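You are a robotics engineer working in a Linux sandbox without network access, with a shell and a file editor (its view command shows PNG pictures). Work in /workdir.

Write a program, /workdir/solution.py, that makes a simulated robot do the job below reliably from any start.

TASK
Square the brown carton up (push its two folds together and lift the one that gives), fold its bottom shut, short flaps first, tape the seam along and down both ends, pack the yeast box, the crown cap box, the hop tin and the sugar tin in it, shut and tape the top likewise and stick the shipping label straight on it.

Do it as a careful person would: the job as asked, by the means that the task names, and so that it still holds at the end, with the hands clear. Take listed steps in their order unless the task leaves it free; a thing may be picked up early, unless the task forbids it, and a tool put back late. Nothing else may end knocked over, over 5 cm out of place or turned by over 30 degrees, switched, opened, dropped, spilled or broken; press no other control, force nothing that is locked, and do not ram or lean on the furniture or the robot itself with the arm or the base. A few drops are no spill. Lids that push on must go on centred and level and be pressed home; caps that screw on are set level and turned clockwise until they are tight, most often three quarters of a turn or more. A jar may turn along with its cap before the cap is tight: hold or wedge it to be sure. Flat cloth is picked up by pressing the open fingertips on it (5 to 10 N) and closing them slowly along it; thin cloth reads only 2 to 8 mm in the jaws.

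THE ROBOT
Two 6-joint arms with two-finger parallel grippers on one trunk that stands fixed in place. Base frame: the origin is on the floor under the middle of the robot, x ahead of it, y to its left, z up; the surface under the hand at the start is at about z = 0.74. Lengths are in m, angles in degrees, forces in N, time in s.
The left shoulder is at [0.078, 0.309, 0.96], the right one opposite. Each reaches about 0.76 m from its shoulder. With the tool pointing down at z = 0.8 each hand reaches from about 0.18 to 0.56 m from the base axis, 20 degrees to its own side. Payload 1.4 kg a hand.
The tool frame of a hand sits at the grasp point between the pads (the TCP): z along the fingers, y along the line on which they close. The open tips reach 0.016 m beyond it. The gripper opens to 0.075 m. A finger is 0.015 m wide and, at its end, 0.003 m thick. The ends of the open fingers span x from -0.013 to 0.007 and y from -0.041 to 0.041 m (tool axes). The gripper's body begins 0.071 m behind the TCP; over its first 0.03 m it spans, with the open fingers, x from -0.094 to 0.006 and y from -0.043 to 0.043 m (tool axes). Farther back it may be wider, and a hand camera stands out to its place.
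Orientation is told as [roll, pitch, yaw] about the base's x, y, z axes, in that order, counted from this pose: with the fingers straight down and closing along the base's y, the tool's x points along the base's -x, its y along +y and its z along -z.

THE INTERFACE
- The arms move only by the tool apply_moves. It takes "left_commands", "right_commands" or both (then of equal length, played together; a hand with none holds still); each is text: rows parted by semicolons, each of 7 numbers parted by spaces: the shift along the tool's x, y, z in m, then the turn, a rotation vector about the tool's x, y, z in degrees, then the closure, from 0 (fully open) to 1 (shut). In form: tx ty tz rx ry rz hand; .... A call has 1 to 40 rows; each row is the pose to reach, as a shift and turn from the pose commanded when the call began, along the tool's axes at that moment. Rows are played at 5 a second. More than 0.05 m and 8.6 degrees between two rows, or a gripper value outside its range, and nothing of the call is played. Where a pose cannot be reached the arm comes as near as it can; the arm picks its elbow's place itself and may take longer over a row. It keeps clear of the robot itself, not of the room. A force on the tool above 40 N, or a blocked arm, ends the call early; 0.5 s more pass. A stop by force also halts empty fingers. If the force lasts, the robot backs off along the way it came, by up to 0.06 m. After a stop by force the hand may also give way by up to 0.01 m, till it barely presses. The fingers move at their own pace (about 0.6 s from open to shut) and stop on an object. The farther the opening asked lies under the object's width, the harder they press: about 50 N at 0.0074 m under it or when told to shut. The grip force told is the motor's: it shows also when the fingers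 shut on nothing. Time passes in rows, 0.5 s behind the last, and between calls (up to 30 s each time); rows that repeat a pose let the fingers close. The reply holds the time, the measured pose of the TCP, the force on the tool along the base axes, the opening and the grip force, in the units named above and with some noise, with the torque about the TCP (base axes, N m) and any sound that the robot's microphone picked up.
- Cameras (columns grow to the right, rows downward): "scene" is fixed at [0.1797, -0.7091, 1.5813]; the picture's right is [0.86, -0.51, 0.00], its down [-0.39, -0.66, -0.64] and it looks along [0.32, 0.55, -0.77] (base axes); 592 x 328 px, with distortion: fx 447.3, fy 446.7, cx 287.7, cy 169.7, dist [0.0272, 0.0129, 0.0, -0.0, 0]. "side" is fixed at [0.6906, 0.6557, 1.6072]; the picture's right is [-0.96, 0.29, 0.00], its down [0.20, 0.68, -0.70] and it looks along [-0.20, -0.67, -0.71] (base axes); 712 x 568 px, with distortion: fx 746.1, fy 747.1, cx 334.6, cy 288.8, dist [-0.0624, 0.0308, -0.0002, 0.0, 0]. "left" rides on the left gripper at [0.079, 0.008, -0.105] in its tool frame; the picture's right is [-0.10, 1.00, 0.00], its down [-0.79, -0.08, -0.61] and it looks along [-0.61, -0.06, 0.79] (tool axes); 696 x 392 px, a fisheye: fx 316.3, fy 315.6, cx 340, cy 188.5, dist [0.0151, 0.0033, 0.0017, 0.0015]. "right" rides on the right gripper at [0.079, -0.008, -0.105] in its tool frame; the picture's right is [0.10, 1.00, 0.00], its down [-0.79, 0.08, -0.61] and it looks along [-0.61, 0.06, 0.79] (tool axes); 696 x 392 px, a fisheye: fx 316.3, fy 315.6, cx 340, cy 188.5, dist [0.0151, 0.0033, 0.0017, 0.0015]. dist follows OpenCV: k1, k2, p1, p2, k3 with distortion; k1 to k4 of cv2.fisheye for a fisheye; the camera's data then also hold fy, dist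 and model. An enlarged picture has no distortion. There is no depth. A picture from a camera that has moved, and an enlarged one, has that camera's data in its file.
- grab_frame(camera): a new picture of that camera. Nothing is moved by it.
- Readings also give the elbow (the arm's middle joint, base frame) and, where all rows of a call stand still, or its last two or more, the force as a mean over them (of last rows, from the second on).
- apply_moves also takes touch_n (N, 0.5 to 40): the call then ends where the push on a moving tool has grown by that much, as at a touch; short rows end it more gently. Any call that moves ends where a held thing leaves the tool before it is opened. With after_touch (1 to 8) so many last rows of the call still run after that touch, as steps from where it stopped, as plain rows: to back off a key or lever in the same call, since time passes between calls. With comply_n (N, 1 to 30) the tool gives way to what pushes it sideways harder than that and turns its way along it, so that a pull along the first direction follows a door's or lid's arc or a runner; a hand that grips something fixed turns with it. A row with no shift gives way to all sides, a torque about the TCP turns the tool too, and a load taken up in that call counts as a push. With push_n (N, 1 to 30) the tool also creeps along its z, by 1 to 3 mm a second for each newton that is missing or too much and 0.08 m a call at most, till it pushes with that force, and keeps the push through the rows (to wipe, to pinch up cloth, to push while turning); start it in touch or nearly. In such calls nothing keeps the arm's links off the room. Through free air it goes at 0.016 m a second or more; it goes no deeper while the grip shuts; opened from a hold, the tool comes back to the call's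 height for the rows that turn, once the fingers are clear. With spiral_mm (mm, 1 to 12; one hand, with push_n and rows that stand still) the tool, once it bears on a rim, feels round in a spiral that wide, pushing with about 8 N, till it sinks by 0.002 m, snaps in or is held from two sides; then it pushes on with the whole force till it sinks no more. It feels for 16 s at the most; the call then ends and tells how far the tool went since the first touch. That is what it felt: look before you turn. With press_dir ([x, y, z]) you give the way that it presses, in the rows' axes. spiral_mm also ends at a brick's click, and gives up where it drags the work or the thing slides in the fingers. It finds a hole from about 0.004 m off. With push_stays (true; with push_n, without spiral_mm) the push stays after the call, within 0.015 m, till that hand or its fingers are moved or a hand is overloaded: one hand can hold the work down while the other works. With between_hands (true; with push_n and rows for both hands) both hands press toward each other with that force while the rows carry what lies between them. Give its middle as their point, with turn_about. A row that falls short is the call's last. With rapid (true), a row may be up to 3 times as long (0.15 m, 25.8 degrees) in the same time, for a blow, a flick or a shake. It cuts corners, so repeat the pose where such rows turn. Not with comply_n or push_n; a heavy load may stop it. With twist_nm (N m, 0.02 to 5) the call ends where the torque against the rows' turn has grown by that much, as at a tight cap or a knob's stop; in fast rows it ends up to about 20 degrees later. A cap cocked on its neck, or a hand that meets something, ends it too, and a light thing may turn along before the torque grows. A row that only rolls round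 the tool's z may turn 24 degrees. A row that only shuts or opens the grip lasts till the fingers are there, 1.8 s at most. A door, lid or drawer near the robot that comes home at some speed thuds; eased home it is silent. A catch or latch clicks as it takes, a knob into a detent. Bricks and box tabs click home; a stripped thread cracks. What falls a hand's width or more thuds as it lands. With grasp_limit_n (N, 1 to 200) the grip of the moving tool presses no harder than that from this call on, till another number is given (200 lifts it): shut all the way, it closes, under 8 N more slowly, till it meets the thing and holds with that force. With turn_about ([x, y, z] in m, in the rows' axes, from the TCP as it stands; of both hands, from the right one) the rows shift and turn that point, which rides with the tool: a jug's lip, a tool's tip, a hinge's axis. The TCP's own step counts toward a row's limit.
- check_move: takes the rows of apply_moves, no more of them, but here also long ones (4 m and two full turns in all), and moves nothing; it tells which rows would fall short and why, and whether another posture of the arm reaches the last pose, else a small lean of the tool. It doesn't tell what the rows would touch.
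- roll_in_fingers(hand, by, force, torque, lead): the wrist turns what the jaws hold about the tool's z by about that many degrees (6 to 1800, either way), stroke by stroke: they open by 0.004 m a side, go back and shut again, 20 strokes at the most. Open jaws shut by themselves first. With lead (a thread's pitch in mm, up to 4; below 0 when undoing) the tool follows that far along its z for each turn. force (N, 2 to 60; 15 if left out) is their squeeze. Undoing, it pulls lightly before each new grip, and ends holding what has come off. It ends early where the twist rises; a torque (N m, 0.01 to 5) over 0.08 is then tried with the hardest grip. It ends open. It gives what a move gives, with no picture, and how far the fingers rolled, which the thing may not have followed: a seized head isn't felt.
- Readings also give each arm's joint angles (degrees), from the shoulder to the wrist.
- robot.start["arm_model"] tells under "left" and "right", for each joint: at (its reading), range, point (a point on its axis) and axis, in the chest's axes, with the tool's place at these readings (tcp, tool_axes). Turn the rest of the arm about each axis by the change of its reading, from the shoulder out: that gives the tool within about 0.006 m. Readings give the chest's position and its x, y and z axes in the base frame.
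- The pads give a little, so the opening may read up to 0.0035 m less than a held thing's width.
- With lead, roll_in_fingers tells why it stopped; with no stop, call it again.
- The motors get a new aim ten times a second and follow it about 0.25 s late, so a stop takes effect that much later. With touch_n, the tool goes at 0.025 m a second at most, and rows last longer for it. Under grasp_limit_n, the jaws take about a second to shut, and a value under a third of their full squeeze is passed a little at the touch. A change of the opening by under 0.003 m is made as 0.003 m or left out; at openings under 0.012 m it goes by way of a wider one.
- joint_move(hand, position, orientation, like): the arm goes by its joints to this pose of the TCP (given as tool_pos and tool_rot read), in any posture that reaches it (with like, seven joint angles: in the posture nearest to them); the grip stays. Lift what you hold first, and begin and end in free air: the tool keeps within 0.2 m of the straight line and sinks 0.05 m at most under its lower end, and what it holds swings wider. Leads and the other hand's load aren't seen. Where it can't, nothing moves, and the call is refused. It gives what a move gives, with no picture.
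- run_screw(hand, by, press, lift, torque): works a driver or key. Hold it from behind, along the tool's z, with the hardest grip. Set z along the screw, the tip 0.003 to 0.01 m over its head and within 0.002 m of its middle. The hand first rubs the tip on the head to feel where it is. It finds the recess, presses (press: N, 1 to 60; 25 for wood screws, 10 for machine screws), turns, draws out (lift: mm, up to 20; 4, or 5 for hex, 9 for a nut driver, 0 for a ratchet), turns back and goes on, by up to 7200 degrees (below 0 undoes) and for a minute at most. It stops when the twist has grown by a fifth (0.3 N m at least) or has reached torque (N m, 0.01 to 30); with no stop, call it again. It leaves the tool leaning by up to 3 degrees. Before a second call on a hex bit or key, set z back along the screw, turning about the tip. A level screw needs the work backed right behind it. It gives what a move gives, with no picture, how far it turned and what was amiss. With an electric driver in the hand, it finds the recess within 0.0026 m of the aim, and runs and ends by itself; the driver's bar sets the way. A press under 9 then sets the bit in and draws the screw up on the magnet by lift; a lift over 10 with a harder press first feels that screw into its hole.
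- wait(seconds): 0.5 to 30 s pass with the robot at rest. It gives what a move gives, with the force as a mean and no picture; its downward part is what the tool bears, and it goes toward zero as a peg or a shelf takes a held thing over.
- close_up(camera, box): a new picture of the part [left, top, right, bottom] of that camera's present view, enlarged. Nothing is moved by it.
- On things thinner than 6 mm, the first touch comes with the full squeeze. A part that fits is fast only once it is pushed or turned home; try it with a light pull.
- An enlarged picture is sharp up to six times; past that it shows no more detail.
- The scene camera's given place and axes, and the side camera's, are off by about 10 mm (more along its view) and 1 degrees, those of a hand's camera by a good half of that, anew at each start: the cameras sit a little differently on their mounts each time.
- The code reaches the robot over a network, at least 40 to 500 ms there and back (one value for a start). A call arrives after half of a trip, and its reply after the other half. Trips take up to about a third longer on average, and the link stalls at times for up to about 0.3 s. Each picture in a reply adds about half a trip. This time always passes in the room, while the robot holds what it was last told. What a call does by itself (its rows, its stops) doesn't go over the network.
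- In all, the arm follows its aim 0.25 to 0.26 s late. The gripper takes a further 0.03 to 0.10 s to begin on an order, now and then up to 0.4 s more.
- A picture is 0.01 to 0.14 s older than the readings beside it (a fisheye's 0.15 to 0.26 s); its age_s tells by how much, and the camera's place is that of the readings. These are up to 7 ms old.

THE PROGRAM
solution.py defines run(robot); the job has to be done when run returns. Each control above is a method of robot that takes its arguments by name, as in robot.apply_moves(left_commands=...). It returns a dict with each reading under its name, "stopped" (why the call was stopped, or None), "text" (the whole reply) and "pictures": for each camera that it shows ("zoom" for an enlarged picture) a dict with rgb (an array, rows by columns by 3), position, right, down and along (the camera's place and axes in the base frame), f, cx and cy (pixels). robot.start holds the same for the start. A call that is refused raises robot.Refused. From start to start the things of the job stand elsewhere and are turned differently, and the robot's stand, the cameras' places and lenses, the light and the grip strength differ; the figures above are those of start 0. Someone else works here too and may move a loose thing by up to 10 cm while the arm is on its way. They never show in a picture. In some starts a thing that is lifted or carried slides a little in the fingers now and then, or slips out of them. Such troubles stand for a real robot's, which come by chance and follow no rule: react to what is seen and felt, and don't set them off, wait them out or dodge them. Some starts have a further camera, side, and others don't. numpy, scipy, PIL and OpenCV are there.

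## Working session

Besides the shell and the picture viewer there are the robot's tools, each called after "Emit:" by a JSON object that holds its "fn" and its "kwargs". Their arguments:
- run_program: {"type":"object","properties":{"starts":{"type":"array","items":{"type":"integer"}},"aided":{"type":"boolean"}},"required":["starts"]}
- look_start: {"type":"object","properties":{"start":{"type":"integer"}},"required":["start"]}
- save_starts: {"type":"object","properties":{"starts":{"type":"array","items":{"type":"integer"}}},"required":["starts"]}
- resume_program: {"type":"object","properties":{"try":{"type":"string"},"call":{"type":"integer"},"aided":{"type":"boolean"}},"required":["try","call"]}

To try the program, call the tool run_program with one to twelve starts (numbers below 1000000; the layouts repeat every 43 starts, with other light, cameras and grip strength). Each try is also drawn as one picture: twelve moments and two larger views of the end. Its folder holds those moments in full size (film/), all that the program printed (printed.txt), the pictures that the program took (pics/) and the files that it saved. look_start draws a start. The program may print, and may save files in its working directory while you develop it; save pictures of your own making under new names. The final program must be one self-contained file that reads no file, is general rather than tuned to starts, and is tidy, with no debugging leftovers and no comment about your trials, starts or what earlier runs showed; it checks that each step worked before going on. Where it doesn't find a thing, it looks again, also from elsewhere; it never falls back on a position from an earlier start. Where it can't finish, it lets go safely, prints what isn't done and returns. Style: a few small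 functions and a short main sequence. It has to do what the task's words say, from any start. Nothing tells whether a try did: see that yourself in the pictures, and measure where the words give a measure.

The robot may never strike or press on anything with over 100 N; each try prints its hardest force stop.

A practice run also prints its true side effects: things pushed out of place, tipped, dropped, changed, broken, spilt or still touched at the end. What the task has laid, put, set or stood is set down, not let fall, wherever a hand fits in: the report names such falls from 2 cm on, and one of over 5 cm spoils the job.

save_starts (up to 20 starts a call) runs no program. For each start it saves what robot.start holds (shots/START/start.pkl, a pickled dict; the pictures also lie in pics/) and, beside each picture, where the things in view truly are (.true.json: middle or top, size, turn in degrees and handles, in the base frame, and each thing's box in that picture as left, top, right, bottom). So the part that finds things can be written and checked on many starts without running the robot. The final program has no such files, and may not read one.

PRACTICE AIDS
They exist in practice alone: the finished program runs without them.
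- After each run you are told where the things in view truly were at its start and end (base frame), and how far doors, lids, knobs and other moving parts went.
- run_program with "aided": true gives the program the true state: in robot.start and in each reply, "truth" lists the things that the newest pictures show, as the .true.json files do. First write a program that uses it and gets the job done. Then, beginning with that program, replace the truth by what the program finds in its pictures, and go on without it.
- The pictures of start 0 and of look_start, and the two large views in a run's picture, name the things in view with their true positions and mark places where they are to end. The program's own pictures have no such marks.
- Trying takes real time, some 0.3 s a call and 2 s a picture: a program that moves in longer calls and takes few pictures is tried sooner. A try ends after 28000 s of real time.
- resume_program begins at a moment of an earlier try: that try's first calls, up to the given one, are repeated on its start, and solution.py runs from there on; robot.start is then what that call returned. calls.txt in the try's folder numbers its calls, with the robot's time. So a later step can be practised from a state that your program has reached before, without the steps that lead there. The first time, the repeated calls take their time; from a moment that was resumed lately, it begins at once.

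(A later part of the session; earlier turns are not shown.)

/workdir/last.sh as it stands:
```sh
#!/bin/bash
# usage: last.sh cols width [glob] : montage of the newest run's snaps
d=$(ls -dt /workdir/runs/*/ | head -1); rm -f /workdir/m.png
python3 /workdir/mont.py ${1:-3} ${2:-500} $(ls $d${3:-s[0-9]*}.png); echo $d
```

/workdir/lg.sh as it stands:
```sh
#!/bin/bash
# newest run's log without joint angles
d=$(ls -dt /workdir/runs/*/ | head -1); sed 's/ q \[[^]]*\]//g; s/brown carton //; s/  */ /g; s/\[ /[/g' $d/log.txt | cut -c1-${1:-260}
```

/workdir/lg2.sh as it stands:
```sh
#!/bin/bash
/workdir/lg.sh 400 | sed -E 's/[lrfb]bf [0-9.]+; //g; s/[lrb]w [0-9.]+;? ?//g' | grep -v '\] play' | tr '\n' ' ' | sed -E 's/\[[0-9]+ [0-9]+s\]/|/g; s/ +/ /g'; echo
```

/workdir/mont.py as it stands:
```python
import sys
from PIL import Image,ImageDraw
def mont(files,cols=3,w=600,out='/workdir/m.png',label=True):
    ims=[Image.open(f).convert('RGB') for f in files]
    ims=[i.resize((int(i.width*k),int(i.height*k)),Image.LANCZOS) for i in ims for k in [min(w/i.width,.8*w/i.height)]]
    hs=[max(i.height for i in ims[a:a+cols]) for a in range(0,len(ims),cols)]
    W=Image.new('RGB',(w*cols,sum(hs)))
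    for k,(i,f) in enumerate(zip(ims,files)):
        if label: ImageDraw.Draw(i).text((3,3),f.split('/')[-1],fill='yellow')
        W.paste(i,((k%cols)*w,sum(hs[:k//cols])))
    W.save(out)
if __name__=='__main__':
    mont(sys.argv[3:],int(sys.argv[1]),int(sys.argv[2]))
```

Emit:
{"fn": "resume_program", "kwargs": {"try": "058_start12", "call": 498, "aided": true}}

```text
start 12: the program ran to its end; ended at 945 s after 24 calls; force stops 0; side effects: none; picture: runs/059_start12/film.png
truly, at the start (base frame, m): brown carton middle [0.48, 0.075, 0.742], turned -90.0 degrees; yeast box middle [0.378, 0.305, 0.755], turned -171.0 degrees; brown carton inside top [0.435, 0.075, 0.828], turned -90.0 degrees; crown cap box middle [0.385, 0.469, 0.76], turned -155.0 degrees; hop tin middle [0.682, 0.282, 0.76], turned -85.0 degrees; sugar tin middle [0.568, 0.294, 0.759], turned 86.0 degrees; shipping label middle [0.665, -0.28, 0.815], turned -90.0 degrees; brown carton back bottom flap middle [0.386, -0.095, 0.752], turned to 0.0 degrees (shut 90.0, open 0.0); brown carton right bottom flap middle [0.39, -0.13, 0.745], turned to -0.0 degrees (shut 90.0, open 0.0); brown carton front bottom flap middle [0.386, 0.075, 0.742], turned to 0.0 degrees (shut 90.0, open 0.0); brown carton left bottom flap middle [0.39, 0.11, 0.749], turned to 0.0 degrees (shut 90.0, open 0.0); brown carton back wall middle [0.48, -0.095, 0.752], turned to 178.0 degrees (shut 90.0, open 0.0); brown carton left wall middle [0.48, 0.11, 0.749], turned to 2.0 degrees (shut 90.0, open 0.0); brown carton right wall middle [0.48, -0.13, 0.745], turned to 2.0 degrees (shut 90.0, open 0.0); brown carton back top flap middle [0.574, -0.095, 0.752], turned to 0.0 degrees (shut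 90.0, open 0.0); brown carton left top flap middle [0.57, 0.11, 0.749], turned to 0.0 degrees (shut 90.0, open 0.0)
truly, at the end (base frame, m): brown carton middle [0.455, 0.107, 0.792], turned -15.0 degrees; shipping label middle [0.451, 0.063, 0.845], turned -103.0 degrees; red tape gun middle [0.291, -0.372, 0.769], turned 64.0 degrees; brown carton back wall middle [0.416, -0.063, 0.792], turned to 92.3 degrees (shut 90.0, open 0.0); brown carton back top flap middle [0.427, -0.021, 0.843], turned to 89.9 degrees (shut 90.0, open 0.0); brown carton left top flap middle [0.36, 0.044, 0.835], turned to 95.4 degrees (shut 90.0, open 0.0); brown carton right top flap middle [0.511, 0.0, 0.834], turned to 96.2 degrees (shut 90.0, open 0.0); brown carton back bottom flap middle [0.427, -0.021, 0.742], turned to 90.0 degrees (shut 90.0, open 0.0); brown carton left wall middle [0.318, 0.053, 0.792], turned to 87.7 degrees (shut 90.0, open 0.0); brown carton front top flap middle [0.444, 0.065, 0.843], turned to 90.4 degrees (shut 90.0, open 0.0); brown carton right wall middle [0.553, -0.009, 0.792], turned to 87.7 degrees (shut 90.0, open 0.0); label feeder middle [0.691, -0.28, 0.777], turned -90.0 degrees; spacer tube middle [0.43, -0.645, 0.805], turned -90.0 degrees; brown carton front bottom flap middle [0.444, 0.065, 0.742], turned to 90.0 degrees (shut 90.0, open 0.0); spacer tube middle [0.485, -0.645, 0.805], turned -90.0 degrees
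truly, parts that move: brown carton back bottom flap turns from 90 (shut) to 0 (open) degrees: 0 at the start, 0 to 90 on the way, 90 at the end; brown carton right bottom flap turns from 90 (shut) to 0 (open) degrees: -0 at the start, -0 to -0 on the way, -0 at the end; brown carton front bottom flap turns from 90 (shut) to 0 (open) degrees: 0 at the start, 0 to 90 on the way, 90 at the end; brown carton left bottom flap turns from 90 (shut) to 0 (open) degrees: 0 at the start, 0 to 0 on the way, 0 at the end; brown carton back wall turns from 90 (shut) to 0 (open) degrees: 178 at the start, 92.3 to 178 on the way, 92.3 at the end; brown carton left wall turns from 90 (shut) to 0 (open) degrees: 2 at the start, 2 to 87.7 on the way, 87.7 at the end; brown carton right wall turns from 90 (shut) to 0 (open) degrees: 2 at the start, 2 to 87.7 on the way, 87.7 at the end; brown carton back top flap turns from 90 (shut) to 0 (open) degrees: 0 at the start, 0 to 90.1 on the way, 89.9 at the end
```

```bash
cd /workdir; ./lg.sh 400 | sed -E 's/ [lrfb][tb]f [0-9.]+;//g; s/[lrb]w [0-9.]+;? ?//g'; ./last.sh 4 400
```

```text
[498 911s] RESUMED [0. 0. 0.1] 0.075 [-0.1 -0.3 0.2] 0.0003
[499 913s] play 5 l [0.348 0.452 0.98 ] err [-2. 1. 0.] 0.4deg F [-3.4 -3.6 -3. ] gap 0.075
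[500 914s] play 2 r [0.414 0.072 0.928] err [0. 0. -5.] 0.1deg F [-2.8 -12.2 -0.5] gap 0.0003
[501 914s] s01_side shipping label [0.461, 0.057, 0.896] y-102.0 t39
[501 914s] [-0.02 0.001 0.075]
[502 916s] play 5 r [0.414 0.073 0.901] err [0. 1. -3.] 0.1deg F [-2.1 -8.3 0.5] gap 0.0003
[503 916s] s02_side shipping label [0.465, 0.057, 0.874] y-102.0 t32
[503 916s] [-0.02 0.001 0.048]
[504 919s] play 8 r [0.397 0.077 0.865] err [0. 0. -1.] 0.3deg F [-1.7 -3.2 2. ] gap 0.0003
[505 919s] s03_side shipping label [0.453, 0.061, 0.856] y-102.0 t5
[505 919s] [-0.038 0.001 0.012]
[506 922s] play 5 r [0.398 0.078 0.861] err [1. 2. 12.] 1.9deg F [-1.7 -2.3 4. ] gap 0.0003
[507 922s] s04_side shipping label [0.454, 0.062, 0.854] y-103.0 t3
[507 922s] [-0.037 0.003 0.008]
[508 924s] play 7 r [0.396 0.077 0.862] err [-1. 1. -8.] 0.7deg F [1.5 4.2 -1.4] gap 0.0114
[509 924s] s05_side shipping label [0.452, 0.063, 0.851] y-103.0 t5
[509 924s] [-0.039 0.001 0.009]
[510 927s] play 7 r [0.365 0.084 0.869] err [0. -1. -9.] 0.6deg F [-0.4 -0.7 -0.6] gap 0.0114
[511 927s] s06_side shipping label [0.452, 0.063, 0.845] y-103.0 t0
[511 927s] [-0.07 -0. 0.016]
[512 929s] play 5 r [0.345 0.089 0.912] err [-2. 0. -12.] 0.8deg F [1.3 -0.3 -0.2] gap 0.0114
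[513 929s] s07_side shipping label [0.452, 0.063, 0.845] y-103.0 t0
[513 929s] [-0.091 0. 0.059]
[514 932s] play 10 r [0.444 0.038 0.867] err [-1. 0. -6.] 0.3deg F [-5.5 -5. -1.3] gap 0.0
[515 935s] play 8 r [0.445 0.039 0.863] err [8. 7. 39.] 5.0deg F [-3.1 -2.8 10.8] gap 0.0
[516 935s] s08_side shipping label [0.452, 0.063, 0.845] y-103.0 t0
[516 935s] [0.006 -0.02 0.002]
[517 939s] play 15 r [0.405 0.072 0.864] err [6. 9. 32.] 4.6deg F [1.2 1.5 10.1] gap 0.0
[518 939s] s09_side shipping label [0.451, 0.063, 0.845] y-103.0 t0
[518 939s] [-0.041 0.001 0.003]
[519 941s] play 3 r [0.397 0.062 0.91 ] err [0. 1. -6.] 0.4deg F [9.4 9.1 1.6] gap 0.0
[520 943s] play 9 r [0.333 -0.27 0.976] err [2. 0. -4.] 0.4deg F [1.7 0. -0.3] gap 0.0
[521 943s] s10_side shipping label [0.451, 0.063, 0.845] y-103.0 t0
[521 943s] [-0.02 -0.349 0.116]
[522 945s] CHECKPOINT a
/workdir/runs/059_start12/
```

```bash
cd /workdir; ls; ls dev; wc -l dev/*.py
```

```text
dev
last.sh
lg.sh
lg2.sh
m.png
mont.py
pics
runs
shots
solution.py
start0
summ.py
aik.py
coll.py
devtools.py
dry.py
e1.py
e10.py
e11.py
e12.py
e13.py
e14.py
e15.py
e16.py
e17.py
e18.py
e19.py
e2.py
e20.py
e21.py
e22.py
e23.py
e24.py
e25.py
e26.py
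e27.py
e28.py
e29.py
e3.py
e30.py
e31.py
e32.py
e33.py
e34.py
e35.py
e4.py
e5.py
e6.py
e7.py
e8.py
e9.py
fit2.py
fitcoll.py
kin.py
lay.py
lay2.py
lay3.py
lay4.py
lib.py
mk.py
motion.py
rect.py
spheres.pkl
t0.py
tr.py
w2.py
w3.py
w4.py
w5.py
w6.py
w7.py
w8.py
w9.py
ws.py
   23 dev/aik.py
   16 dev/coll.py
   85 dev/devtools.py
   52 dev/dry.py
   21 dev/e1.py
   19 dev/e10.py
   16 dev/e11.py
   24 dev/e12.py
   14 dev/e13.py
   16 dev/e14.py
   22 dev/e15.py
   19 dev/e16.py
   28 dev/e17.py
   27 dev/e18.py
    9 dev/e19.py
   11 dev/e2.py
   10 dev/e20.py
   17 dev/e21.py
   16 dev/e22.py
    6 dev/e23.py
   24 dev/e24.py
   35 dev/e25.py
   15 dev/e26.py
   10 dev/e27.py
   17 dev/e28.py
   16 dev/e29.py
   22 dev/e3.py
   12 dev/e30.py
   23 dev/e31.py
   35 dev/e32.py
    5 dev/e33.py
   12 dev/e34.py
   17 dev/e35.py
   34 dev/e4.py
   14 dev/e5.py
   21 dev/e6.py
   19 dev/e7.py
   24 dev/e8.py
   29 dev/e9.py
   32 dev/fit2.py
   30 dev/fitcoll.py
   48 dev/kin.py
   22 dev/lay.py
   12 dev/lay2.py
   12 dev/lay3.py
   16 dev/lay4.py
  137 dev/lib.py
    6 dev/mk.py
   91 dev/motion.py
   17 dev/rect.py
   11 dev/t0.py
   18 dev/tr.py
   16 dev/w2.py
   13 dev/w3.py
   24 dev/w4.py
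   21 dev/w5.py
   31 dev/w6.py
   16 dev/w7.py
   20 dev/w8.py
   14 dev/w9.py
   24 dev/ws.py
 1466 total
```

```bash
cd /workdir/dev; cat kin.py motion.py
```

```text
import numpy as np
from scipy.spatial.transform import Rotation as Rot
R0=np.diag([-1.,1.,-1.])
def rv(v): return Rot.from_rotvec(np.asarray(v,float)).as_matrix()
def rot(axis,deg):
    a=np.asarray({'x':(1,0,0),'y':(0,1,0),'z':(0,0,1)}[axis] if isinstance(axis,str) else axis,float)
    return rv(a/np.linalg.norm(a)*np.radians(deg))
def logr(R): return Rot.from_matrix(R).as_rotvec()
def rpy(r): return Rot.from_euler('xyz',r,degrees=True).as_matrix()@R0
def to_rpy(R):
    import warnings
    with warnings.catch_warnings():
        warnings.simplefilter('ignore')
        return Rot.from_matrix(R@R0).as_euler('xyz',degrees=True)
def T(p,R):
    M=np.eye(4);M[:3,:3]=R;M[:3,3]=p;return M
def unit(v):
    v=np.asarray(v,float);return v/np.linalg.norm(v)
def frame(z,y):
    z=unit(z);y=np.asarray(y,float);y=unit(y-z*(y@z));return np.c_[np.cross(y,z),y,z]
J=[0,1,3,4,5,6]
def skew(a): return np.array([[0,-a[2],a[1]],[a[2],0,-a[0]],[-a[1],a[0],0]])
class Kin:
    def __init__(s,start,hand):
        m=start['arm_model'][hand];c=np.array(start['chest position'])
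        s.q0=np.radians(m['at'])[J];s.lim=np.radians(m['range'])[J]
        s.pt=np.array(m['point'])[J]+c;s.ax=np.array([unit(m['axis'][j]) for j in J])
        u,_,v=np.linalg.svd(np.array(m['tool_axes']).T)
        s.T0=T(np.array(m['tcp'])+c,u@v)
        s.K=[skew(a) for a in s.ax];s.K2=[k@k for k in s.K]
    def chain(s,q):
        R=np.eye(3);t=np.zeros(3);P=[];A=[]
        for i in range(6):
            P.append(R@s.pt[i]+t);A.append(R@s.ax[i])
            d=q[i]-s.q0[i];Ri=np.eye(3)+np.sin(d)*s.K[i]+(1-np.cos(d))*s.K2[i]
            t=t+R@(s.pt[i]-Ri@s.pt[i]);R=R@Ri
        return T(R@s.T0[:3,3]+t,R@s.T0[:3,:3]),np.array(P),np.array(A)
    def fk(s,q): return s.chain(q)[0]
    def ik(s,M,q=None,it=40):
        q=s.q0.copy() if q is None else np.array(q,float)
        for _ in range(it):
            F,P,A=s.chain(q)
            e=np.r_[M[:3,3]-F[:3,3],.2*logr(M[:3,:3]@F[:3,:3].T)]
            if e@e<1e-9:break
            Jm=np.r_[np.cross(A,F[:3,3]-P).T,.2*A.T]
            d=Jm.T@np.linalg.solve(Jm@Jm.T+1e-4*np.eye(6),e)
            q=np.clip(q+d*min(1,.5/np.abs(d).max()),s.lim[:,0],s.lim[:,1])
        return q,np.linalg.norm(e)
import re,math
LIM=np.array([[-148,173],[-88,118],[2,175],[-88,88],[2,178],[-118,118.]])
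def ik(side,M):
    """side +1 left, -1 right -> joint angles in degrees (None if too far)"""
    x,z=M[:3,0],M[:3,2];W=M[:3,3]-.1664*z-.044*x-(.06,.3*side,.96)
    a=math.atan2(W[1],W[0]);c,s=math.cos(a),math.sin(a)
    zr,zn=z[0]*c+z[1]*s,-z[0]*s+z[1]*c;p=math.atan2(-z[2],zr)
    r,h=math.hypot(W[0],W[1])-.02-.074*math.cos(p),W[2]+.074*math.sin(p)
    k=(r*r+h*h-.264**2-.25224**2)/(2*.264*.25224)
    if abs(k)>1: return None
    e=math.acos(k);q2=math.atan2(r,h)-math.atan2(.25224*math.sin(e),.264+.25224*k);q3=e+.24017
    x0=np.array((-math.sin(p)*c,-math.sin(p)*s,-math.cos(p)))
    q=np.degrees((-side*a,q2,q3,p-q2-q3+math.pi/2,math.acos(max(-1,min(1,-side*zn))),side*math.atan2(x0@M[:3,1],x0@x)))
    q[3]=(q[3]+180)%360-180;return q
def margin(q):
    return -99 if q is None else min((q-LIM[:,0])[[1,2,3,5]].min(),(LIM[:,1]-q)[[1,2,3,5]].min(),q[2]-25,q[4]-12,168-q[4])
def between(A,B,t):
    return T(A[:3,3]+t*(B[:3,3]-A[:3,3]),A[:3,:3]@rv(t*logr(A[:3,:3].T@B[:3,:3])))
def apart(A,B):
    return np.linalg.norm(A[:3,3]-B[:3,3]),np.degrees(np.linalg.norm(logr(A[:3,:3].T@B[:3,:3])))
def shifted(M,d): return T(M[:3,3]+np.asarray(d,float),M[:3,:3])
class Hand:
    def __init__(s,start,name):
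        s.name=name;s.kin=Kin(start,name);s.read(start);s.cmd=s.pose.copy();s.shut=0.
    def read(s,r):
        n=s.name
        s.pose=T(r[n+'_tool_pos'],rpy(r[n+'_tool_rot']));s.q=np.radians(r[n+'_joint angles'])[J]
        s.force=np.array(r.get(n+'_mean force',r[n+'_contact_force']));s.gap=r[n+'_finger_gap'];s.torque=np.array(r[n+'_ft_torque'])
    def joints(s,M):
        q=ik(s.side,M);return s.kin.ik(M,s.q if q is None else np.radians(q))[0]
    def line(s,A,B):
        """t -> pose on a straight way from A to B; wide turns go the way that the joints allow"""
        if apart(A,B)[1]<50: return (lambda t:between(A,B,t)),apart(A,B)
        a,b=s.joints(A),s.joints(B);Ms=[T(between(A,B,t)[:3,3],s.kin.fk(a+t*(b-a))[:3,:3]) for t in np.linspace(0,1,9)];Ms[0],Ms[-1]=A,B
        return (lambda t:between(Ms[min(7,int(t*8))],Ms[min(7,int(t*8))+1],t*8-min(7,int(t*8)))),(apart(A,B)[0],8*max(apart(*m)[1] for m in zip(Ms,Ms[1:])))
    @property
    def side(s): return 1 if s.name=='left' else -1
class Body:
    def __init__(s,robot):
        s.robot=robot;s.L=Hand(robot.start,'left');s.R=Hand(robot.start,'right');s.t=0
    def took(s,r):
        s.L.read(r);s.R.read(r);s.t=r['time_s'];s.last=r;return r
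    def play(s,tracks,**kw):
        """tracks: {hand: [(pose, closure), ...]} one entry a row"""
        n=max(len(t) for t in tracks.values())
        tracks={h:t+[t[-1]]*(n-len(t)) for h,t in tracks.items()}
        for a in range(0,n,40):
            args={}
            for h,t in tracks.items():
                inv=np.linalg.inv(h.cmd);rows=[]
                for M,c in t[a:a+40]:
                    D=inv@M;rows.append(' '.join('%.5f'%v for v in (*D[:3,3],*np.degrees(logr(D[:3,:3])),c)))
                args[h.name+'_commands']=';'.join(rows)
            r=s.took(s.robot.apply_moves(**args,**kw))
            m=re.search(r'stopped in row (\d+)',r['text'])
            for h,t in tracks.items():
                part=t[a:a+40]
                if 'is now the measured one' in r['text'] or h.name+' hand out of reach' in r['text']: h.cmd=h.pose.copy();h.shut=part[int(m.group(1))-1 if m else -1][1]
                elif r['stopped'] and m:
                    line=[h.cmd]+[M for M,_ in part[:int(m.group(1))]]
                    c=[between(A,B,u) for A,B in list(zip(line,line[1:]))[-4:] for u in np.linspace(0,1,11)]
                    h.cmd=min(c,key=lambda M:np.dot(apart(M,h.pose),(1,.003)));h.shut=part[int(m.group(1))-1][1]
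                else: h.cmd,h.shut=part[-1]
            for h in (s.L,s.R):
                if r['stopped'] and h not in tracks and 'stopped in row' in r['text']: h.cmd=h.pose.copy()
            log('play',n,kw or '',*[x for h in tracks for x in (h.name[0],h.pose[:3,3],'err',(h.pose[:3,3]-h.cmd[:3,3])*1000//1,'%.1fdeg'%apart(h.pose,h.cmd)[1],'F',h.force.round(1),'gap',h.gap,'q',np.degrees(h.q).round().astype(int))],*extra(r))
            if r['stopped']: return r['stopped']
    def go(s,ways,v=.2,w=40,hold=0,**kw):
        """ways: {hand: pose or list of poses or of (pose, closure)}; the hands pass their waypoints together"""
        ways={h:[p if isinstance(p,tuple) else (p,None) for p in (ps if isinstance(ps,list) else [ps])] for h,ps in ways.items()}
        n=max(len(p) for p in ways.values())
        at={h:(h.cmd,h.shut) for h in ways};tracks={h:[] for h in ways}
        for i in range(n):
            to={}
            for h,p in ways.items():
                M,c=p[min(i,len(p)-1)];to[h]=(at[h][0] if M is None else M,at[h][1] if c is None else c)
            ln={h:h.line(at[h][0],to[h][0]) for h in ways}
            k=max(1,*[int(np.ceil(max(np.divide(ln[h][1],(min(v,.24)/5,min(w,42)/5)))-1e-6)) for h in ways])
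            for h in ways: tracks[h]+=[(ln[h][0]((j+1)/k),to[h][1]) for j in range(k)]
            at=to
        for h in ways: tracks[h]+=[at[h]]*hold
        return s.play(tracks,**kw)
    def jump(s,h,M,like=None):
        kw={} if like is None else {'like':[float(x) for x in np.insert(np.degrees(like),2,0)]}
        s.took(s.robot.joint_move(hand=h.name,position=[float(x) for x in M[:3,3]],orientation=[float(x) for x in to_rpy(M[:3,:3])],**kw));h.cmd=M.copy()
        log('jump',h.name,h.pose[:3,3],np.degrees(h.q).round())
KP=np.array([80,80,80,12,12,12.])
def loaded(h,G,F,at=(0,0,.012)):
    """the pose to command so that the hand stands at G while it pushes with F at the tool point `at`"""
    q=h.joints(G);M,P,A=h.kin.chain(q)
    return h.kin.fk(q+np.cross(A,M[:3,3]+M[:3,:3]@at-P)@np.asarray(F,float)/KP)
```

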